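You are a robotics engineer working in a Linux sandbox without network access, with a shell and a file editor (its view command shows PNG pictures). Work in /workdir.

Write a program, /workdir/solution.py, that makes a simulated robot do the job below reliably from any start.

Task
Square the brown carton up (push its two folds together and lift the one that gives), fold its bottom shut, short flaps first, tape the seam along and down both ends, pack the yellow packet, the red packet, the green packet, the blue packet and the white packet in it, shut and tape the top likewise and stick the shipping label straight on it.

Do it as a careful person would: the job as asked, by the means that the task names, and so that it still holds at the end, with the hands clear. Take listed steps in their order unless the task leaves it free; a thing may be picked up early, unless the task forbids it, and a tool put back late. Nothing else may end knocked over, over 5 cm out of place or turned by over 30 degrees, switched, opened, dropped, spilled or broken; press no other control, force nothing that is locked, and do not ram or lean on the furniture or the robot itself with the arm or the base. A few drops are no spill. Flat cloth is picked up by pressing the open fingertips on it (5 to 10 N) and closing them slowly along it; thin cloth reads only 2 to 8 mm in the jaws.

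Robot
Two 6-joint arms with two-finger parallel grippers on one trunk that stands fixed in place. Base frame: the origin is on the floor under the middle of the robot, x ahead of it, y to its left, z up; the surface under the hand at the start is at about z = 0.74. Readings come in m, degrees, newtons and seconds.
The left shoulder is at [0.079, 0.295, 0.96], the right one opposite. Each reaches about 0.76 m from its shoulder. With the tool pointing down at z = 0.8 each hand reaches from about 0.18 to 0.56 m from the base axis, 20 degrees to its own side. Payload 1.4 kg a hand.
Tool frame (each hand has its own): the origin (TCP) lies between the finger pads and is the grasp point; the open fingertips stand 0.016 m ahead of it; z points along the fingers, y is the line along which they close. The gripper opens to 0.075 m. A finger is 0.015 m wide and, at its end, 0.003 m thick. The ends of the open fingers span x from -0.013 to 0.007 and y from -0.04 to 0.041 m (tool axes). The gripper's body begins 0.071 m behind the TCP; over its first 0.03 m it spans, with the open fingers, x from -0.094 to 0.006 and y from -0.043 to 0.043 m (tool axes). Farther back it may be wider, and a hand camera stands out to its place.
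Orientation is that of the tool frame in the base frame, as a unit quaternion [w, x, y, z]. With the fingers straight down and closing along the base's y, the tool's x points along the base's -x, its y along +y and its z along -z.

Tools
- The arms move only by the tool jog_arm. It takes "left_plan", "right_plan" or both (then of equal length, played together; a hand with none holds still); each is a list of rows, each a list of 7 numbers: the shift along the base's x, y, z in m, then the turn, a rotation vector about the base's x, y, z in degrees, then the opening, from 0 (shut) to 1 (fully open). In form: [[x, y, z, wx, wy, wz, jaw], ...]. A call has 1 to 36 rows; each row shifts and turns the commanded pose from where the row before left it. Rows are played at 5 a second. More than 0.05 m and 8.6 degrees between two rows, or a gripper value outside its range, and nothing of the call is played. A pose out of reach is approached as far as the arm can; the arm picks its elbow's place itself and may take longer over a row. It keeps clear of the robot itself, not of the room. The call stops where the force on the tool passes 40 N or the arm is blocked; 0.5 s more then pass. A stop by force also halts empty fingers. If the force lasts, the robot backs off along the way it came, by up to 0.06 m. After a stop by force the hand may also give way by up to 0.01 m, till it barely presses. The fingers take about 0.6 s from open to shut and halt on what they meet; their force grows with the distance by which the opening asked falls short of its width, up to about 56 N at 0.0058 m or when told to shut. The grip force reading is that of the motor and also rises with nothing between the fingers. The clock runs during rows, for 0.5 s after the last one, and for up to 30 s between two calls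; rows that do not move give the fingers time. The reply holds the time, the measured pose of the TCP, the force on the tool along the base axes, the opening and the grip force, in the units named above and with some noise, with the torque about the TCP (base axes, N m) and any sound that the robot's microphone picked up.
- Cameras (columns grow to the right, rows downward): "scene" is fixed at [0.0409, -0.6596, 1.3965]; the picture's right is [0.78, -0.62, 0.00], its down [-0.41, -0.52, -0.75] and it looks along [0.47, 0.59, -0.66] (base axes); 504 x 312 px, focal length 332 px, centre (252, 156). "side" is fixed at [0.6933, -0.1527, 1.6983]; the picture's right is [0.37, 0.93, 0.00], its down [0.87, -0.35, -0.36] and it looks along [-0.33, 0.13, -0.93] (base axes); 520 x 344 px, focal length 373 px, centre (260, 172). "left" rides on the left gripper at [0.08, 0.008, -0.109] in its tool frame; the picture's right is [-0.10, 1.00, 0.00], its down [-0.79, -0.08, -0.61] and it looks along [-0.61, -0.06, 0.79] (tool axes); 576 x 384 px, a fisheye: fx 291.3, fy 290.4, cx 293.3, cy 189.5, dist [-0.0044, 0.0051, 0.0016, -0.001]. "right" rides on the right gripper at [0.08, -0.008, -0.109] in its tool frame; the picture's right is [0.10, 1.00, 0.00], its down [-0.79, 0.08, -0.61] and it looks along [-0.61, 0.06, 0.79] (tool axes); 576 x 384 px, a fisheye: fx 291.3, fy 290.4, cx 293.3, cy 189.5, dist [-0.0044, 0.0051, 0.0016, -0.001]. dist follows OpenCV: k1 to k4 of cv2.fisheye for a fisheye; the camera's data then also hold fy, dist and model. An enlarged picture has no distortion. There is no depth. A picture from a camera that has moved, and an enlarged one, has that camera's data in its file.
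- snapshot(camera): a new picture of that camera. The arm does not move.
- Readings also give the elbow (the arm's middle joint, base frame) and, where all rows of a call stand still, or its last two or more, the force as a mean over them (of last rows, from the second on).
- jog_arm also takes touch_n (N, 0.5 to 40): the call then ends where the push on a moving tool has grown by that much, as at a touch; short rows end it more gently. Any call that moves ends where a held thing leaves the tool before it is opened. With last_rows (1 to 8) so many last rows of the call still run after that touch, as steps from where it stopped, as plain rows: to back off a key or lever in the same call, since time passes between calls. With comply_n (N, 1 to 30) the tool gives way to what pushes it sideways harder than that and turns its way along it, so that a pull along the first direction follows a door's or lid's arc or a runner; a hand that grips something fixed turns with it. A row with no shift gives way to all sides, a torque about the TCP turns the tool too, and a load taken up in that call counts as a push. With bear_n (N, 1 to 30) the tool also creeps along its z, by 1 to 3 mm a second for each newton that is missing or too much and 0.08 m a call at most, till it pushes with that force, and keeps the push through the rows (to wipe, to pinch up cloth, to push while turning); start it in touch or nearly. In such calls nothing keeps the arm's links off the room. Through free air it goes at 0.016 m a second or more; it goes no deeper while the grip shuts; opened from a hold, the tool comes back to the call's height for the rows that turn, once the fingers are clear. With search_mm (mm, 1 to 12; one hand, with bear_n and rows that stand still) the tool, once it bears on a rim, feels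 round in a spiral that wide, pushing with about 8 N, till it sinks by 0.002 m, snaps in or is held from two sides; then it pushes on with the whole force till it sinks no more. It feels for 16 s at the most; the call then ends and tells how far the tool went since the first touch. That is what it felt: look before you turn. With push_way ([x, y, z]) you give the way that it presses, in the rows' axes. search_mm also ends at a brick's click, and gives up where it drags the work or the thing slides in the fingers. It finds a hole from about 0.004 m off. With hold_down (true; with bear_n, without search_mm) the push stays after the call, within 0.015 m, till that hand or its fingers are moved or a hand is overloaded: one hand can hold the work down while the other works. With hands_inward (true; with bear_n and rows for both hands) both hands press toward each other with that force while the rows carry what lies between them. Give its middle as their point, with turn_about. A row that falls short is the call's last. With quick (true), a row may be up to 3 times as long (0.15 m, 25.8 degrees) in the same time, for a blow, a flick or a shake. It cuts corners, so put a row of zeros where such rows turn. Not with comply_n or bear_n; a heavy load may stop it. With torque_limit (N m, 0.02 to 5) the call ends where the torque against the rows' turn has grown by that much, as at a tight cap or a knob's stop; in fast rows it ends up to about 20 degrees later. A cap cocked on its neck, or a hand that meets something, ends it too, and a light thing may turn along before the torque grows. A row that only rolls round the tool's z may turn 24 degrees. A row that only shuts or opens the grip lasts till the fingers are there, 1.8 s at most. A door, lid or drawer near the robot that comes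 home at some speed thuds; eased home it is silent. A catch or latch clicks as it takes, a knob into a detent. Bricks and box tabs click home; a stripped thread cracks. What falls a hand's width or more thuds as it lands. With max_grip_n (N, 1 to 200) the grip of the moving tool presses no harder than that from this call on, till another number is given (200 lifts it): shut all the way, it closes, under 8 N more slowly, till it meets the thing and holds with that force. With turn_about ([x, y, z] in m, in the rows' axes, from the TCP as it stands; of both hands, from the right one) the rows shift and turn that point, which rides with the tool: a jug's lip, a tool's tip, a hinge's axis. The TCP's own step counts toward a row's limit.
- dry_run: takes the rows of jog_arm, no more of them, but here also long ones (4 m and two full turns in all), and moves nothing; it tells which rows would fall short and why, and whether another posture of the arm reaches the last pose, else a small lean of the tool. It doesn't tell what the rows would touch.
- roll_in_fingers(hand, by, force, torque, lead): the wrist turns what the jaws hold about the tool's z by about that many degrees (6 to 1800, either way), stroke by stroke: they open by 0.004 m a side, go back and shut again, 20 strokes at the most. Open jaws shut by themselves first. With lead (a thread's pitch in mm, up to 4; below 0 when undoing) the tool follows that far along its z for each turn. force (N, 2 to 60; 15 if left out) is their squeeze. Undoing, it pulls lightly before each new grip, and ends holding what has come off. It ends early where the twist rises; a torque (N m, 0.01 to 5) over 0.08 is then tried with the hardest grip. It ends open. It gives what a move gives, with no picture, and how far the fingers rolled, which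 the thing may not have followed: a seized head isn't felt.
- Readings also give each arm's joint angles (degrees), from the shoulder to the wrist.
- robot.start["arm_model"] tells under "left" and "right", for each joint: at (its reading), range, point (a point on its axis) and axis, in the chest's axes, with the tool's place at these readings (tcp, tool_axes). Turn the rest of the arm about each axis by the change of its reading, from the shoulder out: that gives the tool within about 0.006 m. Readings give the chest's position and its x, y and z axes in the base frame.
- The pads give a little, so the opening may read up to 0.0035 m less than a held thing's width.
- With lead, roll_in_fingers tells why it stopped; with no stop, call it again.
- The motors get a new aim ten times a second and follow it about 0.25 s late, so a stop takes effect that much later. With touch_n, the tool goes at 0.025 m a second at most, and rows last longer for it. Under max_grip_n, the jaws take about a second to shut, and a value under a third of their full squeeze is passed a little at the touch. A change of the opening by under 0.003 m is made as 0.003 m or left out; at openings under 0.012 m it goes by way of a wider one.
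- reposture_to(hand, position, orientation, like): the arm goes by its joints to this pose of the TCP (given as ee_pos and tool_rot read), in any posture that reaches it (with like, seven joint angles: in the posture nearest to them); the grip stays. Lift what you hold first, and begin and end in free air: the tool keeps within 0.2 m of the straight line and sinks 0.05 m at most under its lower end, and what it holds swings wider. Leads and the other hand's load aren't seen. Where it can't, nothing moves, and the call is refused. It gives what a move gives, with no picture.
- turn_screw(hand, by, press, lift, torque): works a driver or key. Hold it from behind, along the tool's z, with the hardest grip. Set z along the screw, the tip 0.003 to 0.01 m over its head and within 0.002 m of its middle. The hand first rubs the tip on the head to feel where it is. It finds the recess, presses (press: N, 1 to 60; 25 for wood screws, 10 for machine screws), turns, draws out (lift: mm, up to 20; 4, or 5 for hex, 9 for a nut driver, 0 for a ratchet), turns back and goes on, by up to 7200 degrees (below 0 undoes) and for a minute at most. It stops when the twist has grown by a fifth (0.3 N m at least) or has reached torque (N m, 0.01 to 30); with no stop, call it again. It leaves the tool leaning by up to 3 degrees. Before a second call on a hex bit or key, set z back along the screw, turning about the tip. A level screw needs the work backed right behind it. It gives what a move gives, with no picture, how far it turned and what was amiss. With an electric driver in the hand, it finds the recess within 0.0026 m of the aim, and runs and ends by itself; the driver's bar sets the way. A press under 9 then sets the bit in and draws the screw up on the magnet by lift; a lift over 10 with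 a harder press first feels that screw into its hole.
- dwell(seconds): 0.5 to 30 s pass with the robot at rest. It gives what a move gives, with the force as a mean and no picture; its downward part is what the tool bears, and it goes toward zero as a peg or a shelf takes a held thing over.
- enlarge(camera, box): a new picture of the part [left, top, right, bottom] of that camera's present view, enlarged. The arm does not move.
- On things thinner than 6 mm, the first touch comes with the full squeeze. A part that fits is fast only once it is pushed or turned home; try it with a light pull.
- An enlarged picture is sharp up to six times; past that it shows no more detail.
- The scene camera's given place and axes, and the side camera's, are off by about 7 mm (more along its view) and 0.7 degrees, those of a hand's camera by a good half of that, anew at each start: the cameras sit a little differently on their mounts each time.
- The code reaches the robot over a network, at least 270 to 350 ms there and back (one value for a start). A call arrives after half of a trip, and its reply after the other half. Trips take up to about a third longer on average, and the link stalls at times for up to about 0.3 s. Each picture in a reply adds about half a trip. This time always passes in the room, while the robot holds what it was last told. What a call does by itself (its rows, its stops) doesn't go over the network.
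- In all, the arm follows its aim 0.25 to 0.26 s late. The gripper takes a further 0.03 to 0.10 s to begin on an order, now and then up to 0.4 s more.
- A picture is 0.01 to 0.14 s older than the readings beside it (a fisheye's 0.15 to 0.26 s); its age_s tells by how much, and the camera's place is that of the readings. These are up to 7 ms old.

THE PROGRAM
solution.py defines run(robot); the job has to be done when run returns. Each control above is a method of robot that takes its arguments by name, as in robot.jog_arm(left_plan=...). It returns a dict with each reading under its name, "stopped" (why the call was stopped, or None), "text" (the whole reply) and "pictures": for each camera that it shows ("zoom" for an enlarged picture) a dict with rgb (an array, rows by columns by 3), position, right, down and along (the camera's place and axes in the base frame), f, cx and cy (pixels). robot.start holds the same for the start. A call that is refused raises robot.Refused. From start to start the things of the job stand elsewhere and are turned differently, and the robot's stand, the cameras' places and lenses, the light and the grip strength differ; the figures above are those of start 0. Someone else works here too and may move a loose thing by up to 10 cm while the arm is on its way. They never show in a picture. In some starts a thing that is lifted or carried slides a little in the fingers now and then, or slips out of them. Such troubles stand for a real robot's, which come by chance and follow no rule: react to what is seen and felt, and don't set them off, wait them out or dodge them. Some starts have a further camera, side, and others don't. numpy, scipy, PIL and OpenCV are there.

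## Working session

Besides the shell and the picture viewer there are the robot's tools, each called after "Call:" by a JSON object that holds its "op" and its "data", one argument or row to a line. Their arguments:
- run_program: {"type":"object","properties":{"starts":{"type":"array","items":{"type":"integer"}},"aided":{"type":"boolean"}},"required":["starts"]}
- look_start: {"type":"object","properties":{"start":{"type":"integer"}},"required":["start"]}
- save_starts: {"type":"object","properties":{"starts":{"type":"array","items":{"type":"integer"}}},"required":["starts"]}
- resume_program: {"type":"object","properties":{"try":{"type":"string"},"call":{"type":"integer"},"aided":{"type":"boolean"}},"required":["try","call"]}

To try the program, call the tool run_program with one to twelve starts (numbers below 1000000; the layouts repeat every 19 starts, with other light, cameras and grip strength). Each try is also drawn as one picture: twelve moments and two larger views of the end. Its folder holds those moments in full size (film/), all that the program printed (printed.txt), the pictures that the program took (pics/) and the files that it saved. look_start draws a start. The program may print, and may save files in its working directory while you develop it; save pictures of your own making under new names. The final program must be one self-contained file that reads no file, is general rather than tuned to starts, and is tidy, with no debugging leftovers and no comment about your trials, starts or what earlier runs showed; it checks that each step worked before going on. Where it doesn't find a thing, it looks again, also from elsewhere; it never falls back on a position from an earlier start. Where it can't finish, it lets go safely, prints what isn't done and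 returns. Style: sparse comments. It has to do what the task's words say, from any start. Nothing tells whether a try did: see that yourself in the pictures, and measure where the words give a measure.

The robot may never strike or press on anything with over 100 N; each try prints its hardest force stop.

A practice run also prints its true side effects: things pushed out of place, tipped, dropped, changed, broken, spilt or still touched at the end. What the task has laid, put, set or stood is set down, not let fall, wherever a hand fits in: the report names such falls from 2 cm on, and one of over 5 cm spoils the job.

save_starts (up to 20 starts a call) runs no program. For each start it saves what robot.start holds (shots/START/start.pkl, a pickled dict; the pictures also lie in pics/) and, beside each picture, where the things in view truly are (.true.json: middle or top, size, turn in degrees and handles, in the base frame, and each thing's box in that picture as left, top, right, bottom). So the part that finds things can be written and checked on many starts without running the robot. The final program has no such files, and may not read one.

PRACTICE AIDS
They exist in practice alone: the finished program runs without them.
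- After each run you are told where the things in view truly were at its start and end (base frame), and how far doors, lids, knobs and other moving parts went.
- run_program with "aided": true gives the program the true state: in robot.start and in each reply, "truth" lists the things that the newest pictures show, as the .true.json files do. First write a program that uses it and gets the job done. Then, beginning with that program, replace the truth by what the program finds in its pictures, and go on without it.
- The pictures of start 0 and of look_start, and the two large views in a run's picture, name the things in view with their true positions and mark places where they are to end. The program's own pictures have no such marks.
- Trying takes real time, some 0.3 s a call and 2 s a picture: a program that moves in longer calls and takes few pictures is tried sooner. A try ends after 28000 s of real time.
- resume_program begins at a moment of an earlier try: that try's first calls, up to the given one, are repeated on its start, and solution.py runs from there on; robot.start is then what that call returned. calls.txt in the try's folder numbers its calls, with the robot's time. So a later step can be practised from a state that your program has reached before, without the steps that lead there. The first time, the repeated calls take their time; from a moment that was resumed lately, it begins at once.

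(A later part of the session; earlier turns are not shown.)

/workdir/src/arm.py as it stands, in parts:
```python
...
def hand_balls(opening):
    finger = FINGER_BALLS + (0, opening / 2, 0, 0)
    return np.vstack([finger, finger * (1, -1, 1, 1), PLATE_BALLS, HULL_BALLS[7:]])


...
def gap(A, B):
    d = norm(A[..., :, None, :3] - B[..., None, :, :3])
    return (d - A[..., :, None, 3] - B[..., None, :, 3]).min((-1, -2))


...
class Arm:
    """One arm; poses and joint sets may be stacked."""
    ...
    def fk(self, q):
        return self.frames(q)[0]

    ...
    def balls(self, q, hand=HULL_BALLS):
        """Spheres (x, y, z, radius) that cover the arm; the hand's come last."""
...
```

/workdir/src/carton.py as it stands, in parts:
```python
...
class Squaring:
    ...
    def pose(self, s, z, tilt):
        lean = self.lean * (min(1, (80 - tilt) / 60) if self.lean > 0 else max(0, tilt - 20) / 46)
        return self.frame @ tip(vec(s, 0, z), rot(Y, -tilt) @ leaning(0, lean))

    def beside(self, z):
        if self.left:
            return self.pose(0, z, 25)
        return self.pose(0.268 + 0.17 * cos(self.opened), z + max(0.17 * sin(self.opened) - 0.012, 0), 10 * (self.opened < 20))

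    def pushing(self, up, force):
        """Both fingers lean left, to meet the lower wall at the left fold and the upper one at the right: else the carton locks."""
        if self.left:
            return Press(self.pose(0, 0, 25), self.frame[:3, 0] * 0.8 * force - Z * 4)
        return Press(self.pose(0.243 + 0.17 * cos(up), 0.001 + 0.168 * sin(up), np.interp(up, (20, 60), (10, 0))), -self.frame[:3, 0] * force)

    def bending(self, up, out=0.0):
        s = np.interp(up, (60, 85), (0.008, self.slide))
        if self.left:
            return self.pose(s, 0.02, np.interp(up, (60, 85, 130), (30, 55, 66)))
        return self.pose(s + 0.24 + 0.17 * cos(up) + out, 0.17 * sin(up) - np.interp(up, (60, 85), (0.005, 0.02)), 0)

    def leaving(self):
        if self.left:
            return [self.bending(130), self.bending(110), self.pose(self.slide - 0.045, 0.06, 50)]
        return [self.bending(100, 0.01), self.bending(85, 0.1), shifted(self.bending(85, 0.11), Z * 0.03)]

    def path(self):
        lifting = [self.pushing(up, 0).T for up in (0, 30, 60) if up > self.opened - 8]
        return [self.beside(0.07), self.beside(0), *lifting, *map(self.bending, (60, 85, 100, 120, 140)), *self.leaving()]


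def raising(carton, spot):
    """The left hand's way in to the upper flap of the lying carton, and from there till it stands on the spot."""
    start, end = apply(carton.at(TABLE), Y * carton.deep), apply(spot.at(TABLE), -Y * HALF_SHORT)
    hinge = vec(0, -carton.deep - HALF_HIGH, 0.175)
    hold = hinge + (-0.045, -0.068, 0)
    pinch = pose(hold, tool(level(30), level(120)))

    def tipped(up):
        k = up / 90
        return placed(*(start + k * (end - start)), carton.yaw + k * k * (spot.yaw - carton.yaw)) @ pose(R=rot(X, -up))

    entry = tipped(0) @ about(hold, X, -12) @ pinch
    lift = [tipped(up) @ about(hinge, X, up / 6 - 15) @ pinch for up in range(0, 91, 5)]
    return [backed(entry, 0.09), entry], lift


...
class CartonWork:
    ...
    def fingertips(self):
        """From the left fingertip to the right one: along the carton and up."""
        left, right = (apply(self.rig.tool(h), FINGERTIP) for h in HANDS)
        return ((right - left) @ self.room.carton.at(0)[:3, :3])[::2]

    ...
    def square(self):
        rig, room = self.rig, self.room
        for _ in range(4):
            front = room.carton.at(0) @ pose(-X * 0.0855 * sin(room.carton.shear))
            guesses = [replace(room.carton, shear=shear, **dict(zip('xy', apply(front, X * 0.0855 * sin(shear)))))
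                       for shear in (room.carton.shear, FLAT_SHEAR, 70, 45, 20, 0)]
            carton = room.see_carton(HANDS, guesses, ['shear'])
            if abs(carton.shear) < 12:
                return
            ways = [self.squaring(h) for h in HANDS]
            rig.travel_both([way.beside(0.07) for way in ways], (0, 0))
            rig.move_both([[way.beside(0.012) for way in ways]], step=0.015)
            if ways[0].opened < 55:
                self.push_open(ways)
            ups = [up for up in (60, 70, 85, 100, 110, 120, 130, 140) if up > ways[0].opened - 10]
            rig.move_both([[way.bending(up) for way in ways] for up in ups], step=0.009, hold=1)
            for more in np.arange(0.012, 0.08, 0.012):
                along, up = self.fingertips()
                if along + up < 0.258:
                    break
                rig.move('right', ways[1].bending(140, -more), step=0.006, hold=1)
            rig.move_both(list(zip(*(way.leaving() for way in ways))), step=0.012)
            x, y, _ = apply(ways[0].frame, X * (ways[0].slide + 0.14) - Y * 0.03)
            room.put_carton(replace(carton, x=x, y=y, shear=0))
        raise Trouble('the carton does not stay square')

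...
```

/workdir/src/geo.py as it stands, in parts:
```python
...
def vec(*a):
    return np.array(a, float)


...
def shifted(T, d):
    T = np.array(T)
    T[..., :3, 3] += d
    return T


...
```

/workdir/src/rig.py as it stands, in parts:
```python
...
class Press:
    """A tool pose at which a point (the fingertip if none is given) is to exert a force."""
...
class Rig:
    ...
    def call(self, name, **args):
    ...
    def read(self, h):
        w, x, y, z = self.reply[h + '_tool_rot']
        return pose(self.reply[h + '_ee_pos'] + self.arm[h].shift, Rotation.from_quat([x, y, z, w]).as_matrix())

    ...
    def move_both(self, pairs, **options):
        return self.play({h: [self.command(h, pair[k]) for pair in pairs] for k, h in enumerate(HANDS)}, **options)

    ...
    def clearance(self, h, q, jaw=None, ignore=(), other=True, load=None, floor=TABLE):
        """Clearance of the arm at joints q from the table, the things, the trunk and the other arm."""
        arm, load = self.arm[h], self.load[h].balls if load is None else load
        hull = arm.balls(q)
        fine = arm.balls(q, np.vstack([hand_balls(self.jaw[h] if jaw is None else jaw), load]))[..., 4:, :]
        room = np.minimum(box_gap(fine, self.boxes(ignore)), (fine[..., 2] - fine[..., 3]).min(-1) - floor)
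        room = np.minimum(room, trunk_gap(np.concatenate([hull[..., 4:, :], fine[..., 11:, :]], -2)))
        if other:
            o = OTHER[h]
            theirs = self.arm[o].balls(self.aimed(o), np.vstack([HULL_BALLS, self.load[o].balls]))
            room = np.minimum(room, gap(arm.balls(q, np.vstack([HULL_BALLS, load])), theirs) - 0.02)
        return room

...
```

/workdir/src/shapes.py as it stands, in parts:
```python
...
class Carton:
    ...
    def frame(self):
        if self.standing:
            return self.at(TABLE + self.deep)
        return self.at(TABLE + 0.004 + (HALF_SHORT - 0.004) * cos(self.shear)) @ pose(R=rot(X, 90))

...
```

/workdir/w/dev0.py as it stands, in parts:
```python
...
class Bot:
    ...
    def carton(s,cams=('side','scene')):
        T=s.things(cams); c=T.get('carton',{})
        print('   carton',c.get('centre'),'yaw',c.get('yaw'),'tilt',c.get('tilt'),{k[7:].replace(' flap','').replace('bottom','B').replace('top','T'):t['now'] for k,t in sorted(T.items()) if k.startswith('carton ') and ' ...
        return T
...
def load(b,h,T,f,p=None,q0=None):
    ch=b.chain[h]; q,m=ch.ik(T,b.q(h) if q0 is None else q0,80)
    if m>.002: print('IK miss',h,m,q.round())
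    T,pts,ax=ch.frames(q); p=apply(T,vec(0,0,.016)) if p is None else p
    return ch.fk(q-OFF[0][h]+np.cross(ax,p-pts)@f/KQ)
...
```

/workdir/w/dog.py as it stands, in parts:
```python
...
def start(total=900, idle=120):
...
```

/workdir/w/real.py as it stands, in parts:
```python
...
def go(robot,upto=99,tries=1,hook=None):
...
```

```bash
cd /workdir; python3 - <<'EOF'
s=open('src/carton.py').read()
s=s.replace("(60, 70, 85, 100, 110, 120, 130, 140) if up","(60, 70, 85, 100, 110, 120, 130) if up")
s=s.replace("if along + up < 0.258:","if along + up < 0.254:")
s=s.replace("""ways[1].bending(140, -more), step=0.006, hold=1)
""","""ways[1].bending(130, -more), step=0.006, hold=1)
            rig.call('dwell', seconds=4)
""")
s=s.replace("(60, 85, 100, 120, 140)), *self.leaving()","(60, 85, 100, 120, 135)), *self.leaving()")
open('src/carton.py','w').write(s)
EOF
cat > solution.py <<'EOF'
import sys; sys.path.insert(0,'/workdir/w')
import real
def run(robot): real.go(robot,6,hook=real.chatty)
EOF
cat src/things.py
```

```text
from carton import *

# ---------------------------------------------------------------- packets

SLOTS = {'yellow': (0.053, 0.031), 'red': (0.053, -0.031), 'green': (-0.053, 0.031), 'blue': (-0.053, -0.031), 'white': (0, 0)}
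FLOOR = TABLE + 0.007


def hover(T, d=0.08):
    return shifted(T, d * unit(Z - T[..., :3, 2]))


def approach(T):
    return np.stack([T, hover(T, 0.03)], -3)


def packet_grasp(size, flip=0, pitch=0, along=0.0, deep=0.009, side=0, twist=0):
    return placed(0, 0, 0, flip + twist) @ pose((along, 0, size[2] / 2 - deep), tool(-Z - X * tan(pitch) - Y * tan(side), X))


def packet_load(size, grasp):
    radius = size.min() / 2
    middles = grid(*[np.linspace(radius - s / 2, s / 2 - radius, math.ceil(s / radius) - 1) for s in size])
    return Load(np.pad(apply(inv(grasp), middles), ((0, 0), (0, 1)), constant_values=radius), 0.8, inv(grasp)[:3, 3])


def shift_between(A, B):
    return norm((A - B)[:3, 3]) + 0.001 * abs(wrap(heading(A[:, 0]) - heading(B[:, 0]), 180))


class PacketWork:
    def __init__(self, rig, room):
        self.rig, self.room = rig, room
        self.held = None

    def grasps(self, h, colour):
        """Ways in which this hand can take the packet, the best first: (as it is approached, as it is then held)."""
        size = self.room.size[colour]
        ways = grid((0, 180), (0, 15, -15, 30, -30, 42, 54), (0,), (0.009, 0.002), (0, 12, -12), (0, 12, -12))
        G = np.array([packet_grasp(size, *way) for way in ways])
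        ease = self.rig.ease(h, approach(self.room.where[colour] @ G), 0.07, [colour], floor=TABLE)
        cost = np.abs(ways) @ (0, 0.08, 0, -700, 0.4, 0.4) - np.minimum(ease, 10)
        return [(G[k], packet_grasp(size, *ways[k, :4])) for k in np.argsort(cost) if ease[k] > 1.5]

    def free_places(self, colour, region, z=TABLE):
        """Poses on the table at which the packet keeps clear of everything."""
        room, size = self.room, self.room.size[colour]
        x, y, yaw = grid(np.arange(room.edge + 0.04, 0.62, 0.025), np.arange(-0.3, room.wood + 0.06, 0.025), range(0, 360, 20)).T
        places = placed(x, y, z + size[2] / 2, yaw)[region(x, y)]
        rim = apply(places, traced(rectangle(-0.5, 0.5, -0.5, 0.5, 0), 3) * size)
        boxes = self.rig.boxes([colour] + ['carton'] * (z > TABLE))
        clear = np.min([box.distance(rim).min(-1) for box in boxes], 0)
        return places[(clear > 0.022) & (rim[..., 0].min(-1) > room.edge + 0.005)]

    def pick(self, h, colour, grasp, held):
        rig, room = self.rig, self.room
        before = room.where[colour]
        rig.park(OTHER[h])
        rig.travel(h, hover(before @ grasp), STROKE, hold=1)
        if not room.again(colour, [room.eyes.take(h)]):
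            room.hunt(colour)
        now = room.where[colour]
        require(shift_between(before, now) < 0.02, f'the {colour} packet has moved')
        G = now @ placed(0, 0, 0, 180 * (now[:3, 0] @ before[:3, 0] < 0)) @ grasp
        rig.move(h, [hover(G, 0.035), G], step=0.015, hold=1)
        width = rig.grip(h, 0, 8, hold=7)
        self.held = h, colour, held
        del rig.things[colour]
        require(abs(width - room.size[colour][1]) < 0.006, f'the {colour} packet is not in the fingers')
        rig.load[h] = packet_load(room.size[colour], held)
        rig.move(h, rig.arm[h].nearest(hover(G, 0.05), keep=2), step=0.02)

    def set_down(self, place):
        rig, (h, colour, held) = self.rig, self.held
        D = shifted(place @ held, Z * 0.001)
        rig.travel(h, hover(D, 0.05))
        rig.move(h, [hover(D, 0.025), D], step=0.012, hold=1)
        rig.grip(h, 0.072)
        self.held, rig.load[h] = None, Load()
        self.room.put(colour, place)
        rig.move(h, rig.arm[h].nearest(hover(D, 0.06), keep=2))

    def best_place(self, h, colour, held, places, cost):
        ease = self.rig.ease(h, approach(places @ held), 0.072, [colour], floor=TABLE) if len(places) else np.zeros(0)
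        return places[np.argmin(np.where(ease > 5, cost - 0.003 * np.minimum(ease, 15), 9))] if (ease > 5).any() else None

    def move(self, h, colour, places, cost):
        """Takes the packet to the cheapest of these places; False if this hand can't."""
        for grasp, held in self.grasps(h, colour)[:12]:
            place = self.best_place(h, colour, held, places, cost)
            if place is not None:
                self.pick(h, colour, grasp, held)
                self.set_down(place)
                return True
        return False

    def clear_away(self, in_the_way):
        """Moves packets to the left, out of the way and into the left hand's reach."""
        room = self.room
        for _ in range(12):
            stray = [c for c in COLOURS if in_the_way(room.where[c], room.size[c]) or not self.grasps('left', c)]
            if not stray:
                return
            for colour in stray:
                places = self.free_places(colour, lambda x, y: y > -0.05)
                places = places[~in_the_way(places, room.size[colour] + 0.02)]
                if self.move('left', colour, places, norm(places[:, :2, 3] - room.where[colour][:2, 3]) - 0.5 * places[:, 1, 3]):
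                    break
                if room.where[colour][0, 3] > room.carton.x + 0.1:
                    flat = room.carton.at(TABLE)
                    places = self.free_places(colour, lambda x, y: (np.abs(apply(inv(flat), np.c_[x, y, 0 * x])[:, :2])
                                                                    < (0.15, 0.08)).all(1), TABLE + 0.012)
                    if self.move('right', colour, places, norm(places[:, :2, 3] - (0.3, 0.1))):
                        break
            else:
                raise Trouble(f'the {stray[0]} packet cannot be moved')

    def slot(self, colour):
        """Where the packet goes in the carton, and how the right hand has to hold it for that."""
        (a, w), size = SLOTS[colour], self.room.size[colour]
        below = max(self.room.size[c][2] for c in COLOURS[:4]) if colour == 'white' else 0
        place = self.room.carton.at(FLOOR + below + size[2] / 2) @ pose((a, w, 0.003 * (w != 0)), rot(X, 8 * np.sign(w)) @ rot(Z, 180))
        return place, (15 * np.sign(a), (0, 0.026, -0.018)[int(np.sign(a))] * size[0] / PACKET[0])

    def pack(self, colour):
        rig, room = self.rig, self.room
        style = self.slot(colour)[1]

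        def handy(places):
            G = np.array([packet_grasp(room.size[colour], flip, *style) for flip in (0, 180)])
            return G, rig.ease('right', approach(places[..., None, :, :] @ G), 0.07, [colour], floor=TABLE)

        if handy(room.where[colour])[1].max() < 2.5:
            places = self.free_places(colour, lambda x, y: y < 0.2)
            ease = handy(places)[1].max(-1)
            places, ease = places[ease > 7], ease[ease > 7]
            if not self.move('left', colour, places, 0.3 * norm(places[:, :2, 3] - room.where[colour][:2, 3]) - 0.005 * np.minimum(ease, 20)):
                self.make_room(colour)
        G, ease = handy(room.where[colour])
        self.pick('right', colour, G[ease.argmax()], G[ease.argmax()])
        place = self.slot(colour)[0]
        D = place @ packet_grasp(room.size[colour], 0, *style)
        entry = shifted(D, -room.carton.at(0)[:3, 1] * SLOTS[colour][1] / 2)
        way = [rig.arm['right'].nearest(shifted(entry, Z * (z - entry[2, 3])), 0 * Z, 6) for z in (0.975, 0.91, max(0.85, D[2, 3] + 0.05))]
        way += [shifted(D, Z * 0.035)]
        rig.travel('right', way[0])
        rig.move('right', way[1:], step=0.02)
        rig.move('right', shifted(D, Z * 0.002), step=0.01, hold=1)
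        rig.grip('right', room.size[colour][1] + 0.008)
        self.held, rig.load['right'] = None, Load()
        room.where[colour] = place
        rig.move('right', way[::-1], step=0.025)

    def make_room(self, colour):
        """Moves the packet that lies nearest to where the hands meet to the far left."""
        room = self.room
        others = sorted((c for c in COLOURS if c != colour and c in self.rig.things), key=lambda c: norm(room.where[c][:2, 3] - (0.33, 0.03)))
        for other in others:
            places = self.free_places(other, lambda x, y: (y > 0.18) | (x > 0.5))
            if self.move('left', other, places, norm(places[:, :2, 3] - room.where[other][:2, 3])):
                break
        raise Trouble(f'there was no place to hand the {colour} packet over')


# ---------------------------------------------------------------- tape

def gun_grasp(tilt, along, height, camera):
    return pose((along, -0.017, height), tool(vec(sin(tilt), 0, -cos(tilt)), camera))


TURNING, TAPING = gun_grasp(30, -0.052, -0.004, -X), gun_grasp(10, -0.042, -0.007, X)
GUN_BALLS = np.array([(*p, 0.03) for p in [*circle(ROLL, 0.028, 6), (0.115, -0.03, 0), (0.128, -0.04, 0), (-0.085, -0.017, 0), (-0.13, -0.017, 0)]])


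def gun_load(grasp):
    return Load(carried(inv(grasp), GUN_BALLS), 4.7, apply(inv(grasp), 0.02 * X))


class TapeWork:
    def __init__(self, rig, room):
        self.rig, self.room = rig, room
        self.home = self.rest = self.grasp = None

    def take(self, grasp):
        rig, room = self.rig, self.room
        for _ in range(4):
            before = room.where['gun']
            rig.travel('right', shifted(before @ grasp, Z * 0.1), 0.055, hold=1)
            if not room.again('gun', [room.eyes.take('right')]):
                room.hunt('gun')
            if shift_between(before, room.where['gun']) < 0.02:
                break
        G = room.where['gun'] @ grasp
        rig.move('right', shifted(G, Z * 0.045), 0.055)
        rig.move('right', G, step=0.01, hold=1)
        width = rig.grip('right', 0, 200, hold=4)
        require(0.015 < width < 0.03, 'the tape gun is not in the fingers')
        self.grasp, rig.load['right'] = grasp, gun_load(grasp)
        del rig.things['gun']
        rig.move('right', shifted(G, Z * 0.025), step=0.01)

    def put(self, T, far=True):
        rig, G = self.rig, T @ self.grasp
        if far:
            rig.travel('right', shifted(G, Z * 0.06))
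        rig.move('right', shifted(G, Z * 0.025), step=0.015, turn=5)
        rig.move('right', G, step=0.008, hold=1)
        self.grasp, rig.load['right'] = None, Load()
        rig.move('right', G, hold=1)
        rig.grip('right', 0.055)
        self.room.put('gun', T)
        rig.move('right', rig.arm['right'].nearest(shifted(G, Z * 0.09), keep=2))

    def turn_ready(self, keep_off):
        """Turns the gun on the table so that it can be taken for taping, and clear of these spheres."""
        rig, room = self.rig, self.room
        gun = room.where['gun']
        self.home = gun if self.home is None else self.home
        steps = grid((0, 0.03, -0.03, 0.06, -0.06), (0, -0.015, -0.03, -0.045), range(20, 66, 5))
        steps = steps[np.argsort(np.abs(steps) @ (600, 1000, 1))]
        places = [shifted(about(apply(self.home, ROLL), Z, turn) @ self.home, (dx, dy, 0)) for dx, dy, turn in steps]

        def ease(T):
            roll = apply(T, ROLL)
            if roll[1] < room.right_edge + 0.04 or roll[0] < room.edge + 0.08:
                return -1
            return min(rig.ease('right', [shifted(T @ g, Z * up) for g in (TURNING, TAPING) for up in (0, 0.06)], 0.055, ['gun']),
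                       1000 * box_gap(keep_off, room.parts('gun', T)) + 2, 1000 * box_gap(carried(T, GUN_BALLS), rig.boxes(['gun'])) + 10)

        self.rest = first_that_fits(places, ease, 9, 'lay the tape gun ready')
        self.take(TURNING)
        self.put(self.rest, False)

    def turn_back(self):
        self.take(TURNING)
        self.put(self.home, False)

    def roller(self, carton, a, z, lean, push=0, press=0):
        """The gun with its roller's middle at a, z; push is toward the carton's left end."""
        R, rim = rot(-Y, lean) @ np.column_stack([-Z, X, -Y]), carton.rim()
        G = rim @ pose(vec(a, 0, z) - R @ ROLLER, R)
        return Press(G @ (TAPING if self.grasp is None else self.grasp), rim[:3, :3] @ vec(-push, 0, -press), apply(G, ROLLER))

    def strokes(self, carton):
        """Up the right end and onto the top; along it and down the left end; cut and away."""
        start = [(0.19, 0.02, 0), (0.17, -0.052, 0), (0.14, -0.052, 0)]
        first = [(0.136, -0.052, 0, 6), (0.136, -0.052, 0, 6), (0.136, -0.02, 0, 6, -1), (0.136, 0, 0, 5, -1), (0.132, 0.018, 0, 2),
                 (0.118, 0.02, 0), (0.116, 0.014, 0, 0, 7), (0.116, 0.014, 0, 0, 7), (0.03, 0.014, 3, 1, 7)]
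        second = [(0.03 - 0.14 * s, 0.014, 3 + 45 * s, 1, 7) for s in np.linspace(0, 1, 15)]
        second += [(-0.125, 0.012, 48, 1, 3), (-0.142, 0.008, 48), (-0.146, -0.008, 48), (-0.146, -0.008, 48), (-0.136, -0.01, 48, -5),
                   (-0.136, -0.01, 48, -5), (-0.136, -0.052, 48, -5, 1), (-0.136, -0.052, 48, -5, 1)]
        cut = [(-0.136, -0.052, lean, -5) for lean in (42, 36, 30, 24, 24)] + [(-0.15, -0.05, 30), (-0.17, -0.04, 30)]
        away = [(-0.17, 0.04, 30), (-0.05, 0.06, 15), (0.1, 0.06, 0)]
        return [[self.roller(carton, *row) for row in rows] for rows in (start, first, second, cut, away)]

    def steady(self, carton, z=0.0, force=0):
        T = carton.rim() @ tip(vec(-0.036, 0.065, z), tool(-Z + level(-70) * tan(27), level(-70)))
        return Press(T, -Z * force)

    def ease(self, carton):
        return min(self.rig.ease('right', sum(self.strokes(carton), [])[::2], 0.022, ['carton', 'gun', *COLOURS], gun_load(TAPING).balls),
                   self.rig.ease('left', [self.steady(carton)], 0, ['carton']))

    def tape(self):
        rig, carton = self.rig, self.room.carton
        self.take(TAPING)
        start, first, second, cut, away = self.strokes(carton)
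        rig.travel('right', start[0].T)
        rig.move('right', start[1:], step=0.012)
        rig.move('right', first, step=0.008, turn=3)
        rig.move('left', backed(rig.tool('left'), 0.04))
        rig.travel('left', self.steady(carton, 0.035).T, 0)
        rig.move('left', [self.steady(carton), self.steady(carton, 0, 10)], step=0.012, turn=3)
        rig.move('right', second, step=0.008, turn=4)
        rig.move('right', cut, step=0.008, turn=3)
        rig.move('right', away, step=0.02, turn=5)
        rig.move('left', [self.steady(carton), backed(self.steady(carton).T, 0.05)], step=0.02)
        self.put(self.rest)


# ---------------------------------------------------------------- label

def label_grasp(y, z, pitch, twist, side):
    return pose((0, y, z), rot(X, -pitch) @ rot(Z, twist) @ tool(Y, side * X))


class LabelWork:
    def __init__(self, rig, room):
        self.rig, self.room = rig, room

    def laid(self, across):
        return self.room.carton.rim() @ placed(0, across, 0, -90)

    def laying(self, across, twist, side):
        return [self.laid(across) @ label_grasp(y, z, 25, twist, side) for y, z in
                ((-0.041, 0.09), (-0.044, 0.045), (-0.048, 0.02), (-0.083, 0.024), (-0.13, 0.07))]

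    def peeling(self, pitch, twist, side):
        return [self.room.where['label'] @ label_grasp(y, z, pitch, twist, side) for y, z in
                ((-0.11, 0.01), (-0.082, 0), (-0.052, 0), (-0.056, 0.015), (-0.06, 0.04), (-0.06, 0.09))]

    def dab(self, across, points, force=7):
        rig = self.rig
        for y, x in points:
            T = rig.arm['right'].nearest(tip(apply(self.laid(across), (x, y, 0)), self.room.carton.rim()[:3, :3] @ leaning(-15)), keep=8)
            if norm((rig.tool('right') - T)[:3, 3]) > 0.1:
                rig.travel('right', shifted(T, Z * 0.04), 0)
            rig.move('right', [shifted(rig.tool('right'), Z * 0.015), shifted(T, Z * 0.015)], step=0.02)
            rig.move('right', [T, Press(T, -Z * force)], step=0.008, hold=1)

    def stick(self):
        rig, room = self.rig, self.room
        rig.park('right')
        if not room.again('label', room.look(['left'] * 2, room.parts('label', room.where['label'])[1].corners(), ignore=['label'])):
            room.hunt('label')

        def ease(way):
            pitch, twist, side, across = way
            return min(rig.ease('left', self.peeling(pitch, twist, side), 0.024, ['label'], floor=TABLE),
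                       rig.ease('left', self.laying(across, twist, side), 0.014, ['carton']))

        ways = [(pitch, twist, side, across) for twist in (0, 15, -15, 30, -30) for pitch in (14, 20, 26)
                for side in (-1, 1) for across in (-0.044, 0.044)]
        pitch, twist, side, across = first_that_fits(ways, ease, 8, 'take the label')
        peeling, laying = self.peeling(pitch, twist, side), self.laying(across, twist, side)
        rig.travel('left', peeling[0], 0.026)
        rig.move('left', peeling[1:3], step=0.008, hold=1)
        rig.grip('left', 0, 20, hold=6)
        rig.move('left', peeling[3:], step=0.008)
        rig.load['left'] = Load(carried(inv(label_grasp(-0.052, 0, 0, twist, side)),
                                        np.array([(x, y, z, 0.02) for x in (-0.02, 0.02) for y, z in ((0, -0.008), (0.035, -0.022))])))
        rig.travel('left', laying[0])
        rig.load['left'] = Load()
        rig.move('left', laying[1:3], step=0.008, hold=1)
        self.dab(across, [(0.04, 0), (0, 0)])
        rig.grip('left', 0.014, hold=4)
        rig.move('left', laying[3], step=0.005, hold=1)
        rig.move('left', laying[4], step=0.02)
        rig.park('left')
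        self.dab(across, [(-0.04, 0), (-0.044, 0.026), (0, 0.026), (0.044, 0.026), (0.044, -0.026), (0, -0.026), (-0.044, -0.026)])
        rig.move('right', shifted(rig.tool('right'), Z * 0.04))
```

Call:
{"op": "resume_program", "data": {
  "try": "067_start1",
  "call": 58,
  "aided": true
}}

```text
start 1: the program ran to its end; ended at 149 s after 7 calls; force stops 0; side effects: none; picture: runs/075_start1/film.png
truly, at the start (base frame, m): brown carton middle [0.355, -0.03, 0.742], turned -90.0 degrees; yellow packet middle [0.341, 0.302, 0.757], turned -126.0 degrees; brown carton inside top [0.31, -0.03, 0.828], turned -90.0 degrees; red packet middle [0.24, 0.337, 0.757], turned -79.0 degrees; green packet middle [0.291, 0.174, 0.757], turned 50.0 degrees; blue packet middle [0.453, 0.346, 0.757], turned 87.0 degrees; white packet middle [0.54, 0.055, 0.757], turned -88.0 degrees; shipping label middle [0.55, 0.215, 0.815], turned -90.0 degrees; brown carton left bottom flap middle [0.265, 0.005, 0.749], turned to 0.0 degrees (shut 90.0, open 0.0); brown carton front bottom flap middle [0.261, -0.03, 0.742], turned to 0.0 degrees (shut 90.0, open 0.0); brown carton left wall middle [0.355, 0.005, 0.749], turned to 2.0 degrees (shut 90.0, open 0.0); brown carton left top flap middle [0.445, 0.005, 0.749], turned to 0.0 degrees (shut 90.0, open 0.0); brown carton front top flap middle [0.449, -0.03, 0.742], turned to 0.0 degrees (shut 90.0, open 0.0); brown carton back bottom flap middle [0.261, -0.2, 0.752], turned to 0.0 degrees (shut 90.0, open 0.0); brown carton back wall middle [0.355, -0.2, 0.752], turned to 178.0 degrees (shut 90.0, open 0.0); brown carton right bottom flap middle [0.265, -0.235, 0.745], turned to -0.0 degrees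 (shut 90.0, open 0.0)
truly, at the end (base frame, m): brown carton middle [0.355, -0.03, 0.742], turned -90.0 degrees; yellow packet middle [0.341, 0.302, 0.757], turned -126.0 degrees; brown carton inside top [0.31, -0.03, 0.828], turned -90.0 degrees; red packet middle [0.24, 0.337, 0.757], turned -79.0 degrees; green packet middle [0.291, 0.174, 0.757], turned 50.0 degrees; blue packet middle [0.453, 0.346, 0.757], turned 87.0 degrees; white packet middle [0.54, 0.055, 0.757], turned -88.0 degrees; shipping label middle [0.55, 0.215, 0.815], turned -90.0 degrees; brown carton back bottom flap middle [0.261, -0.2, 0.752], turned to 0.0 degrees (shut 90.0, open 0.0); brown carton back wall middle [0.355, -0.2, 0.752], turned to 178.0 degrees (shut 90.0, open 0.0); brown carton left wall middle [0.355, 0.005, 0.749], turned to 2.0 degrees (shut 90.0, open 0.0); brown carton left bottom flap middle [0.265, 0.005, 0.749], turned to 0.0 degrees (shut 90.0, open 0.0); brown carton left top flap middle [0.445, 0.005, 0.749], turned to 0.0 degrees (shut 90.0, open 0.0); brown carton front bottom flap middle [0.261, -0.03, 0.742], turned to 0.0 degrees (shut 90.0, open 0.0); red tape gun middle [0.376, -0.474, 0.769], turned 29.0 degrees; brown carton front top flap middle [0.449, -0.03, 0.742], turned to 0.0 degrees (shut 90.0, open 0.0)
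truly, parts that move: brown carton left bottom flap turns from 90 (shut) to 0 (open) degrees: 0 at the start, 0 to 0 on the way, 0 at the end; brown carton front bottom flap turns from 90 (shut) to 0 (open) degrees: 0 at the start, 0 to 0 on the way, 0 at the end; brown carton left wall turns from 90 (shut) to 0 (open) degrees: 2 at the start, 2 to 2 on the way, 2 at the end; brown carton left top flap turns from 90 (shut) to 0 (open) degrees: 0 at the start, 0 to 0 on the way, 0 at the end; brown carton front top flap turns from 90 (shut) to 0 (open) degrees: 0 at the start, 0 to 0 on the way, 0 at the end; brown carton back bottom flap turns from 90 (shut) to 0 (open) degrees: 0 at the start, 0 to 0 on the way, 0 at the end; brown carton back wall turns from 90 (shut) to 0 (open) degrees: 178 at the start, 178 to 178 on the way, 178 at the end; brown carton right bottom flap turns from 90 (shut) to 0 (open) degrees: -0 at the start, -0 to -0 on the way, -0 at the end
```

```bash
cd $(/workdir/last); cut -c1-200 log.txt
```

```text
    #59  l[0.334 0.094 0.98 ] e[-5  4 -1] 1° F[-4  0  1]
   >> 147s ["right hand out of reach, approached as far as the arm can: row 10 (row 10: the arm would meet the robot's body; short by 0.007 m and 2.0 degrees)"]
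    #61  r[ 0.211 -0.289  0.913] e[0 0 0] 0° F[ 2 -5  0]
!! TROUBLE squaring the carton : right hand out of reach, approached as far as the arm can: row 10 (row 10: the arm would meet the robot's body; short by 0.007 m and 2.0 degrees) ['square:155', 'see_c
   t147 l p[0.339 0.107 0.988] e[-4.  4. -1.] er1.0 F[-4.5 -0.2 -0.3] o0.0750 g0 q[ 9 27 94 71 31  6]
   t147 r p[ 0.209 -0.3    0.925] e[0. 0. 0.] er0.0 F[ 1.7 -4.6 -0.4] o0.0749 g0 q[-39  -1 133  74  54 -25]
   now (0.354 -0.115 -90 sh87 L e0 n0 f0) err[-1  0  1] dyaw-0.1 tilt0 bW=178
STOPPED at step 3
```

```bash
cd /workdir; cat src/arm.py; cd w; python3 - <<'EOF'
import sys,pickle; sys.path.insert(0,'/workdir/src')
from rig import *
S=pickle.load(open('/workdir/shots/0/start.pkl','rb'))
a=Arm('right',S['arm_model']['right'],vec(*S['chest position']))
q=vec(-39,-1,133,74,54,-25)
print(a.fk(q).round(3)); print(a.balls(q).round(3)); print(a.balls(q,hand_balls(.075))[4:].round(3))
EOF
```

```text
from geo import *

# ---------------------------------------------------------------- kinematics

UPPER, FORE, RISE, WRIST = 0.264, 0.245, 0.06, 0.074
TCP_FROM_WRIST = vec(0.044, 0, 0.1664)
STIFFNESS = vec(1.8, 4, 4, 0.33, 0.19, 0.2)
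SAG = vec(0, 0.9, 0, 1.8, 4, 0)
PLAY = vec(0, 0, 0, 0.18, 0, 0)
STROKE = 0.075
FINGERTIP = vec(0, 0, 0.016)
DOWN = tool(-Z, -X)
SHELF = Box(pose((0, 0, 0.465)), (0.33, 0.876, 0.8))

HULL_BALLS = np.array([
    [0, 0, 0.008, 0.008], [-0.008, 0, -0.01, 0.016], [-0.02, 0, -0.035, 0.03],
    [-0.02, 0.025, -0.07, 0.03], [-0.02, -0.025, -0.07, 0.03], [-0.07, 0.025, -0.07, 0.028],
    [-0.07, -0.025, -0.07, 0.028], [-0.044, 0, -0.11, 0.033], [-0.044, 0, -0.145, 0.036],
    [0.02, 0, -0.12, 0.01], [0.05, 0, -0.12, 0.01], [0.085, 0, -0.12, 0.017]])
FINGER_BALLS = np.array([[x, r, z, r] for z, r, xs in (
    (0.013, 0.0025, (0.004, -0.005)), (0.002, 0.0035, (0.003, -0.015)), (-0.011, 0.0045, (0.002, -0.012, -0.027)),
    (-0.026, 0.007, (-0.001, -0.02, -0.039)), (-0.043, 0.0095, (-0.003, -0.03, -0.057)),
    (-0.061, 0.011, (-0.005, -0.032, -0.058, -0.083))) for x in xs])
PLATE_BALLS = np.array([[x, y, -0.08, 0.012] for x in (-0.005, -0.044, -0.083) for y in (-0.032, 0, 0.032)])
LEANS = np.array([np.eye(3)] + [rot(axis, a) for a in (2, 4, 6, 9, 12, 15, 19, 24, 30, 37, 45, 55)
                                for axis in grid(*[(-1, 0, 1)] * 3) if axis.any()])


def hand_balls(opening):
    finger = FINGER_BALLS + (0, opening / 2, 0, 0)
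    return np.vstack([finger, finger * (1, -1, 1, 1), PLATE_BALLS, HULL_BALLS[7:]])


def carried(T, balls):
    p = apply(T, balls[:, :3])
    return np.concatenate([p, np.broadcast_to(balls[:, 3:], p.shape[:-1] + (1,))], -1)


def gap(A, B):
    d = norm(A[..., :, None, :3] - B[..., None, :, :3])
    return (d - A[..., :, None, 3] - B[..., None, :, 3]).min((-1, -2))


def box_gap(balls, boxes):
    out = np.ones(balls.shape[:-2])
    for box in boxes:
        out = np.minimum(out, (box.distance(balls[..., :3]) - balls[..., 3]).min(-1))
    return out


def trunk_gap(B):
    """Clearance from the room that the robot keeps free round its pole and shelf."""
    pole = np.hypot(B[..., 0], B[..., 1]) - 0.025
    return (np.minimum(pole, SHELF.distance(B[..., :3])) - B[..., 3]).min(-1)


class Arm:
    """One arm; poses and joint sets may be stacked."""
    USED = [0, 1, 3, 4, 5, 6]

    def __init__(self, side, model, chest):
        self.s = SIDE[side]
        self.lo, self.hi = np.array(model['range'])[self.USED].T
        self.base = np.array(model['point'][0]) * (1, 1, 0) + chest
        self.offset, self.shift = np.zeros(6), np.zeros(3)
        self.zeroed = self.ik(pose((0.33, -0.2 * self.s, 0.9), DOWN))[0]

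    def frames(self, q):
        """Tool pose, a point on each joint and each joint's axis."""
        a = np.radians(np.asarray(q, float))[..., None]
        s, turn = self.s, self.s * a[..., 0, :]
        out, side = X * np.cos(turn) + Y * np.sin(turn), Y * np.cos(turn) - X * np.sin(turn)

        def ahead(pitch):
            return out * np.cos(pitch) - Z * np.sin(pitch)

        p1 = a[..., 1, :] - np.pi / 2
        p2 = p1 + a[..., 2, :]
        p3 = p2 + a[..., 3, :]
        shoulder = self.base + 0.02 * out
        elbow = shoulder + UPPER * ahead(p1)
        knuckle = elbow + FORE * ahead(p2) + RISE * ahead(p2 - np.pi / 2)
        wrist = knuckle + WRIST * ahead(p3)
        x0 = ahead(p3 + np.pi / 2)
        z = ahead(p3) * np.sin(a[..., 4, :]) + s * side * np.cos(a[..., 4, :])
        x = x0 * np.cos(a[..., 5, :]) + s * np.cross(z, x0) * np.sin(a[..., 5, :])
        T = np.zeros(out.shape[:-1] + (4, 4))
        T[..., :3, :3] = np.stack([x, np.cross(z, x), z], -1)
        T[..., :3, 3] = wrist + T[..., :3, :3] @ TCP_FROM_WRIST
        T[..., 3, 3] = 1
        pts = np.stack([self.base + 0 * out, shoulder, elbow, knuckle, wrist, wrist], -2)
        return T, pts, np.stack([s * Z + 0 * out, side, side, side, s * x0, s * z], -2)

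    def fk(self, q):
        return self.frames(q)[0]

    def ik(self, T):
        """Joint angles for T, and the degrees left to the nearest limit (below 0: out of reach)."""
        T = np.asarray(T)
        x, z = T[..., :3, 0], T[..., :3, 2]
        w = T[..., :3, 3] - T[..., :3, :3] @ TCP_FROM_WRIST - self.base
        turn = np.arctan2(w[..., 1], w[..., 0])
        out = X * np.cos(turn)[..., None] + Y * np.sin(turn)[..., None]
        pitch = np.arctan2(-z[..., 2], dot(z, out))
        x0 = -out * np.sin(pitch)[..., None] - Z * np.cos(pitch)[..., None]
        r = dot(w, out) - 0.02 - WRIST * np.cos(pitch)
        h = w[..., 2] + WRIST * np.sin(pitch)
        fore, kink = math.hypot(FORE, RISE), math.atan2(RISE, FORE)
        c = (r * r + h * h - UPPER ** 2 - fore ** 2) / (2 * UPPER * fore)
        bend = np.arccos(np.clip(c, -1, 1))
        j2 = np.arctan2(r, h) - np.arctan2(fore * np.sin(bend), UPPER + fore * np.cos(bend))
        j3 = bend + kink
        q = np.degrees(np.stack([
            self.s * turn, j2, j3, wrap(pitch - j2 - j3 + np.pi / 2, 2 * np.pi),
            np.arccos(np.clip(self.s * dot(z, np.cross(Z, out)), -1, 1)),
            self.s * np.arctan2(dot(np.cross(x0, x), z), dot(x0, x))], -1))
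        return q, np.minimum(self.margin(q), (0.98 - c) * 150)

    def margin(self, q):
        return np.minimum(q - self.offset - self.lo, self.hi + self.offset - q).min(-1)

    def nearest(self, T, point=FINGERTIP, keep=5):
        """T, leaned about a point of the tool as little as it takes to be in reach."""
        C = np.tile(T, (len(LEANS), 1, 1))
        C[:, :3, :3] = T[:3, :3] @ LEANS
        C[:, :3, 3] = apply(T, point) - C[:, :3, :3] @ point
        margin = self.ik(C)[1]
        first = np.argmax(margin >= min(keep, margin.max()))
        ring = slice(0, 1) if first == 0 else slice(first, first + 26 - (first - 1) % 26)
        return C[ring][margin[ring].argmax()]

    def give(self, q, point, force):
        """How far (degrees) the command has to lead q to exert this force at this point."""
        _, pts, axes = self.frames(q)
        lever = np.asarray(point)[..., None, :] - pts
        return dot(np.cross(axes, lever), np.asarray(force)[..., None, :]) / STIFFNESS

    def error(self, q):
        """How far (degrees) the joints stand from what their motors read: zero offset, sag and play."""
        lever = self.give(q, apply(self.fk(q), vec(-0.04, 0, -0.1)), -Z) * STIFFNESS
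        return self.offset + SAG * lever + PLAY * np.tanh(lever / 0.005)

    def cancelling(self, offset):
        """The shift of the base that makes up for these offsets in the middle of the work space."""
        return (self.fk(self.zeroed) - self.fk(self.zeroed + offset))[:3, 3]

    def true(self, read):
        return read + self.error(read)

    def motor(self, q, lead=0):
        return np.clip(q - self.error(q) + lead, self.lo + 0.7, self.hi - 0.7)

    def balls(self, q, hand=HULL_BALLS):
        """Spheres (x, y, z, radius) that cover the arm; the hand's come last."""
        T, p, axes = self.frames(q)
        housing = p[..., 4, :] - 0.04 * self.s * axes[..., 4, :]
        parts = []
        for a, b, radius, n in ((p[..., 1, :], p[..., 2, :], 0.042, 6), (p[..., 2, :], p[..., 3, :], 0.04, 7),
                                (housing, p[..., 4, :], 0.037, 2)):
            line = a[..., None, :] + np.linspace(0, 1, n)[:, None] * (b - a)[..., None, :]
            parts.append(np.concatenate([line, np.full(line.shape[:-1] + (1,), radius)], -1))
        return np.concatenate(parts + [carried(T, hand)], -2)
[[-0.933  0.348  0.094  0.194]
 [ 0.315  0.662  0.68  -0.302]
 [ 0.174  0.664 -0.727  0.925]
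 [ 0.     0.     0.     1.   ]]
[[ 0.076 -0.312  0.96   0.042]
 [ 0.075 -0.312  1.013  0.042]
 [ 0.074 -0.311  1.066  0.042]
 [ 0.073 -0.311  1.118  0.042]
 [ 0.073 -0.31   1.171  0.042]
 [ 0.072 -0.31   1.224  0.042]
 [ 0.072 -0.31   1.224  0.04 ]
 [ 0.101 -0.333  1.204  0.04 ]
 [ 0.13  -0.356  1.184  0.04 ]
 [ 0.158 -0.38   1.164  0.04 ]
 [ 0.187 -0.403  1.144  0.04 ]
 [ 0.216 -0.426  1.125  0.04 ]
 [ 0.245 -0.449  1.105  0.04 ]
 [ 0.247 -0.452  1.021  0.037]
 [ 0.22  -0.429  1.038  0.037]
 [ 0.195 -0.297  0.919  0.008]
 [ 0.201 -0.311  0.931  0.016]
 [ 0.21  -0.332  0.947  0.03 ]
 [ 0.215 -0.339  0.989  0.03 ]
 [ 0.198 -0.372  0.956  0.03 ]
 [ 0.262 -0.355  0.98   0.028]
 [ 0.244 -0.388  0.947  0.028]
 [ 0.225 -0.391  0.997  0.033]
 [ 0.222 -0.414  1.023  0.036]
 [ 0.164 -0.377  1.015  0.01 ]
 [ 0.136 -0.368  1.021  0.01 ]
 [ 0.104 -0.357  1.027  0.017]]
[[ 0.073 -0.31   1.171  0.042]
 [ 0.072 -0.31   1.224  0.042]
 [ 0.072 -0.31   1.224  0.04 ]
 [ 0.101 -0.333  1.204  0.04 ]
 [ 0.13  -0.356  1.184  0.04 ]
 [ 0.158 -0.38   1.164  0.04 ]
 [ 0.187 -0.403  1.144  0.04 ]
 [ 0.216 -0.426  1.125  0.04 ]
 [ 0.245 -0.449  1.105  0.04 ]
 [ 0.247 -0.452  1.021  0.037]
 [ 0.22  -0.429  1.038  0.037]
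 [ 0.206 -0.265  0.943  0.002]
 [ 0.214 -0.268  0.941  0.002]
 [ 0.206 -0.273  0.951  0.004]
 [ 0.223 -0.278  0.948  0.004]
 [ 0.206 -0.281  0.961  0.004]
 [ 0.219 -0.285  0.959  0.004]
 [ 0.233 -0.29   0.956  0.004]
 [ 0.208 -0.291  0.973  0.007]
 [ 0.226 -0.297  0.97   0.007]
 [ 0.244 -0.303  0.966  0.007]
 [ 0.209 -0.301  0.987  0.01 ]
 [ 0.234 -0.31   0.982  0.01 ]
 [ 0.26  -0.318  0.977  0.01 ]
 [ 0.21  -0.313  1.     0.011]
 [ 0.235 -0.321  0.996  0.011]
 [ 0.259 -0.33   0.991  0.011]
 [ 0.283 -0.338  0.987  0.011]
 [ 0.178 -0.318  0.889  0.002]
 [ 0.186 -0.321  0.888  0.002]
 [ 0.177 -0.327  0.897  0.004]
 [ 0.194 -0.332  0.893  0.004]
 [ 0.177 -0.337  0.905  0.004]
 [ 0.19  -0.341  0.903  0.004]
 [ 0.204 -0.346  0.9    0.004]
 [ 0.177 -0.349  0.914  0.007]
 [ 0.195 -0.355  0.911  0.007]
 [ 0.213 -0.361  0.907  0.007]
 [ 0.177 -0.363  0.924  0.01 ]
 [ 0.202 -0.372  0.92   0.01 ]
 [ 0.227 -0.38   0.915  0.01 ]
 [ 0.176 -0.377  0.936  0.011]
 [ 0.201 -0.386  0.931  0.011]
 [ 0.226 -0.394  0.927  0.011]
 [ 0.249 -0.402  0.922  0.011]
 [ 0.18  -0.379  0.961  0.012]
 [ 0.191 -0.358  0.982  0.012]
 [ 0.202 -0.337  1.003  0.012]
 [ 0.217 -0.391  0.954  0.012]
 [ 0.228 -0.37   0.975  0.012]
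 [ 0.239 -0.349  0.997  0.012]
 [ 0.253 -0.404  0.947  0.012]
 [ 0.264 -0.383  0.968  0.012]
 [ 0.275 -0.361  0.99   0.012]
 [ 0.225 -0.391  0.997  0.033]
 [ 0.222 -0.414  1.023  0.036]
 [ 0.164 -0.377  1.015  0.01 ]
 [ 0.136 -0.368  1.021  0.01 ]
 [ 0.104 -0.357  1.027  0.017]]
```

```bash
cd /workdir; python3 - <<'EOF'
s=open('src/rig.py').read()
s=s.replace("""        if other:
            o = OTHER[h]""","""        room = np.minimum(room, gap(hull[..., :3, :], hull[..., 15:, :]) - 0.025)
        if other:
            o = OTHER[h]""")
open('src/rig.py','w').write(s)
EOF
```

```text
(no output)
```

Call:
{"op": "resume_program", "data": {
  "try": "067_start1",
  "call": 58,
  "aided": true
}}

```text
start 1: the program ran to its end; ended at 175 s after 20 calls; force stops 1, the hardest at 40 N; side effects: ct carton right is still touched; ct carton left is still touched; picture: runs/076_start1/film.png
truly, at the start (base frame, m): brown carton middle [0.355, -0.03, 0.742], turned -90.0 degrees; yellow packet middle [0.341, 0.302, 0.757], turned -126.0 degrees; brown carton inside top [0.31, -0.03, 0.828], turned -90.0 degrees; red packet middle [0.24, 0.337, 0.757], turned -79.0 degrees; green packet middle [0.291, 0.174, 0.757], turned 50.0 degrees; blue packet middle [0.453, 0.346, 0.757], turned 87.0 degrees; white packet middle [0.54, 0.055, 0.757], turned -88.0 degrees; shipping label middle [0.55, 0.215, 0.815], turned -90.0 degrees; brown carton left bottom flap middle [0.265, 0.005, 0.749], turned to 0.0 degrees (shut 90.0, open 0.0); brown carton front bottom flap middle [0.261, -0.03, 0.742], turned to 0.0 degrees (shut 90.0, open 0.0); brown carton left wall middle [0.355, 0.005, 0.749], turned to 2.0 degrees (shut 90.0, open 0.0);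 brown carton left top flap middle [0.445, 0.005, 0.749], turned to 0.0 degrees (shut 90.0, open 0.0); brown carton front top flap middle [0.449, -0.03, 0.742], turned to 0.0 degrees (shut 90.0, open 0.0); brown carton back bottom flap middle [0.261, -0.2, 0.752], turned to 0.0 degrees (shut 90.0, open 0.0); brown carton back wall middle [0.355, -0.2, 0.752], turned to 178.0 degrees (shut 90.0, open 0.0); brown carton right bottom flap middle [0.265, -0.235, 0.745], turned to -0.0 degrees (shut 90.0, open 0.0)
truly, at the end (base frame, m): brown carton middle [0.351, -0.084, 0.744], turned -90.0 degrees; yellow packet middle [0.341, 0.302, 0.757], turned -126.0 degrees; brown carton inside top [0.306, -0.083, 0.83], turned -90.0 degrees; red packet middle [0.24, 0.337, 0.757], turned -79.0 degrees; green packet middle [0.291, 0.174, 0.757], turned 50.0 degrees; blue packet middle [0.453, 0.346, 0.757], turned 87.0 degrees; white packet middle [0.54, 0.055, 0.757], turned -88.0 degrees; shipping label middle [0.55, 0.215, 0.815], turned -90.0 degrees; brown carton left wall middle [0.351, 0.01, 0.826], turned to 70.4 degrees (shut 90.0, open 0.0); brown carton right wall middle [0.35, -0.233, 0.827], turned to 70.4 degrees (shut 90.0, open 0.0); brown carton left top flap middle [0.441, 0.01, 0.827], turned to -0.0 degrees (shut 90.0, open 0.0); brown carton right top flap middle [0.44, -0.233, 0.827], turned to -0.0 degrees (shut 90.0, open 0.0); brown carton back wall middle [0.349, -0.139, 0.908], turned to 109.6 degrees (shut 90.0, open 0.0); brown carton back top flap middle [0.443, -0.139, 0.909], turned to -0.0 degrees (shut 90.0, open 0.0); brown carton left bottom flap middle [0.261, 0.011, 0.825], turned to 0.0 degrees (shut 90.0, open 0.0); brown carton front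 top flap middle [0.445, -0.084, 0.745], turned to 0.2 degrees (shut 90.0, open 0.0)
truly, parts that move: brown carton left bottom flap turns from 90 (shut) to 0 (open) degrees: 0 at the start, 0 to 0 on the way, 0 at the end; brown carton front bottom flap turns from 90 (shut) to 0 (open) degrees: 0 at the start, 0 to 0 on the way, 0 at the end; brown carton left wall turns from 90 (shut) to 0 (open) degrees: 2 at the start, 2 to 70.7 on the way, 70.4 at the end; brown carton left top flap turns from 90 (shut) to 0 (open) degrees: 0 at the start, 0 to 0 on the way, -0 at the end; brown carton front top flap turns from 90 (shut) to 0 (open) degrees: 0 at the start, 0 to 0.2 on the way, 0.2 at the end; brown carton back bottom flap turns from 90 (shut) to 0 (open) degrees: 0 at the start, 0 to 0 on the way, 0 at the end; brown carton back wall turns from 90 (shut) to 0 (open) degrees: 178 at the start, 109.3 to 178 on the way, 109.6 at the end; brown carton right bottom flap turns from 90 (shut) to 0 (open) degrees: -0 at the start, -0 to -0 on the way, -0 at the end
```

```bash
cd $(/workdir/last); cut -c1-200 log.txt
```

```text
    #59  l[0.334 0.094 0.98 ] e[-5  5 -1] 1° F[-6  0  0]
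    #61  r[ 0.324 -0.176  0.996] e[-1 -3 -4] 1° F[-2  0 -4]
  #62 fit True q0.89 (0.354 -0.114 -90 sh87 L e0 n0 f0) err[-1  1  1] dyaw-0.3 tilt0 bW=178 cpu0.1
    #63  r[ 0.375 -0.329  0.815] e[-7  5  5] 2° F[-1  1  2]
    #64  l[0.375 0.102 0.818] e[-10  -1   7] 2° F[0 1 3]
    #66  l[0.382 0.105 0.755] e[-3  2  3] 1° F[0 0 3] r[ 0.38  -0.334  0.754] e[-2  0  2] 1° F[-1  0  4] tilt0 bW=178
    #68  l[0.383 0.104 0.739] e[-2  0  2] 1° F[-1  1  6] r[ 0.382 -0.335  0.738] e[ 0 -1  1] 0° F[-1  1  3] tilt0 bW=178
    #70  l[0.381 0.099 0.741] e[ 0 25 -9] 7° F[ 8 13  6] r[ 0.382 -0.303  0.767] e[  0 -46   1] 13° F[  2 -16  -1] tilt0 bW=169 lW=11 rW=11
    #72  l[0.382 0.103 0.739] e[-2  5  0] 1° F[-3  4  7] r[ 0.383 -0.216  0.889] e[  1 -12  -2] 3° F[-2 -5 -1] tilt0 bW=115 lW=65 rW=65
    #74  l[0.383 0.039 0.742] e[0 0 0] 0° F[-1  0 -4] r[ 0.38  -0.265  0.892] e[0 0 0] 0° F[ 0 -2  0] tilt1 bW=110 lW=70 rW=70
!! TROUBLE squaring the carton : stopped in row 15 (left hand): the force on the tool passed its limit at 40 N (the readings are from after the stop); the commanded pose is now the measured one ['squa
   t172 l p[0.383 0.051 0.753] e[0. 0. 0.] er0.0 F[-1.  -0.4 -4. ] o0.0000 g0 q[ 19  48 110   3  48  28]
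   t172 r p[ 0.38  -0.263  0.908] e[0. 0. 0.] er0.0 F[-0.5 -2.2  0.2] o0.0000 g43 q[ 8 21 97 64 94  7]
   now (0.354 -0.114 -90 sh87 L e0 n0 f0) err[  4  -3 -78] dyaw-0.3 tilt1 bW=110 lW=70 rW=70
STOPPED at step 3
```

```bash
cd /workdir; python3 - <<'EOF'
s=open('src/carton.py').read()
a=s.index("    def bending("); b=s.index("def raising(")
s=s[:a]+'''    def bending(self, up, force=0, out=0.0):
        s, inward = np.interp(up, (60, 85), (0.008, self.slide)), self.frame[:3, :3] @ vec(sin(up), 0, -cos(up))
        if self.left:
            return Press(self.pose(s, 0.025, np.interp(up, (60, 85, 130), (30, 50, 66))), inward * force)
        foot, length = s + 0.247 + (0.007 - 0.025 * cos(up)) / sin(up), np.interp(up, (60, 90), (0.165, 0.145))
        return Press(self.pose(foot + length * cos(up) + out, length * sin(up), 0), -inward * force)

    def leaving(self):
        if self.left:
            return [self.bending(125).T, self.bending(110).T, self.pose(self.slide - 0.045, 0.06, 50)]
        return [self.bending(100).T, self.bending(85, 0, 0.02).T, shifted(self.bending(85, 0, 0.09).T, Z * 0.03)]

    def path(self):
        work = [self.pushing(up, 0) for up in (0, 30, 60) if up > self.opened - 8] + [self.bending(up) for up in (60, 85, 100, 120, 135)]
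        return [self.beside(0.07), self.beside(0), *(press.T for press in work), *self.leaving()]


'''+s[b:]
a=s.index("            ups = [up for up in"); b=s.index("            rig.move_both(list(zip(*(way.leaving()")
s=s[:a]+'''            ups = [up for up in (60, 70, 85, 100, 110, 120, 135) if up > ways[0].opened - 10]
            rig.move_both([[way.bending(up, 3 + up / 60) for way in ways] for up in ups], step=0.009, hold=1)
            for force in (7, 9, 11):
                if self.fingertips().sum() < 0.257:
                    break
                rig.move_both([[way.bending(135, force) for way in ways]], step=0.006, hold=1)
            rig.call('dwell', seconds=4)
'''+s[b:]
open('src/carton.py','w').write(s)
EOF
```

```text
(no output)
```

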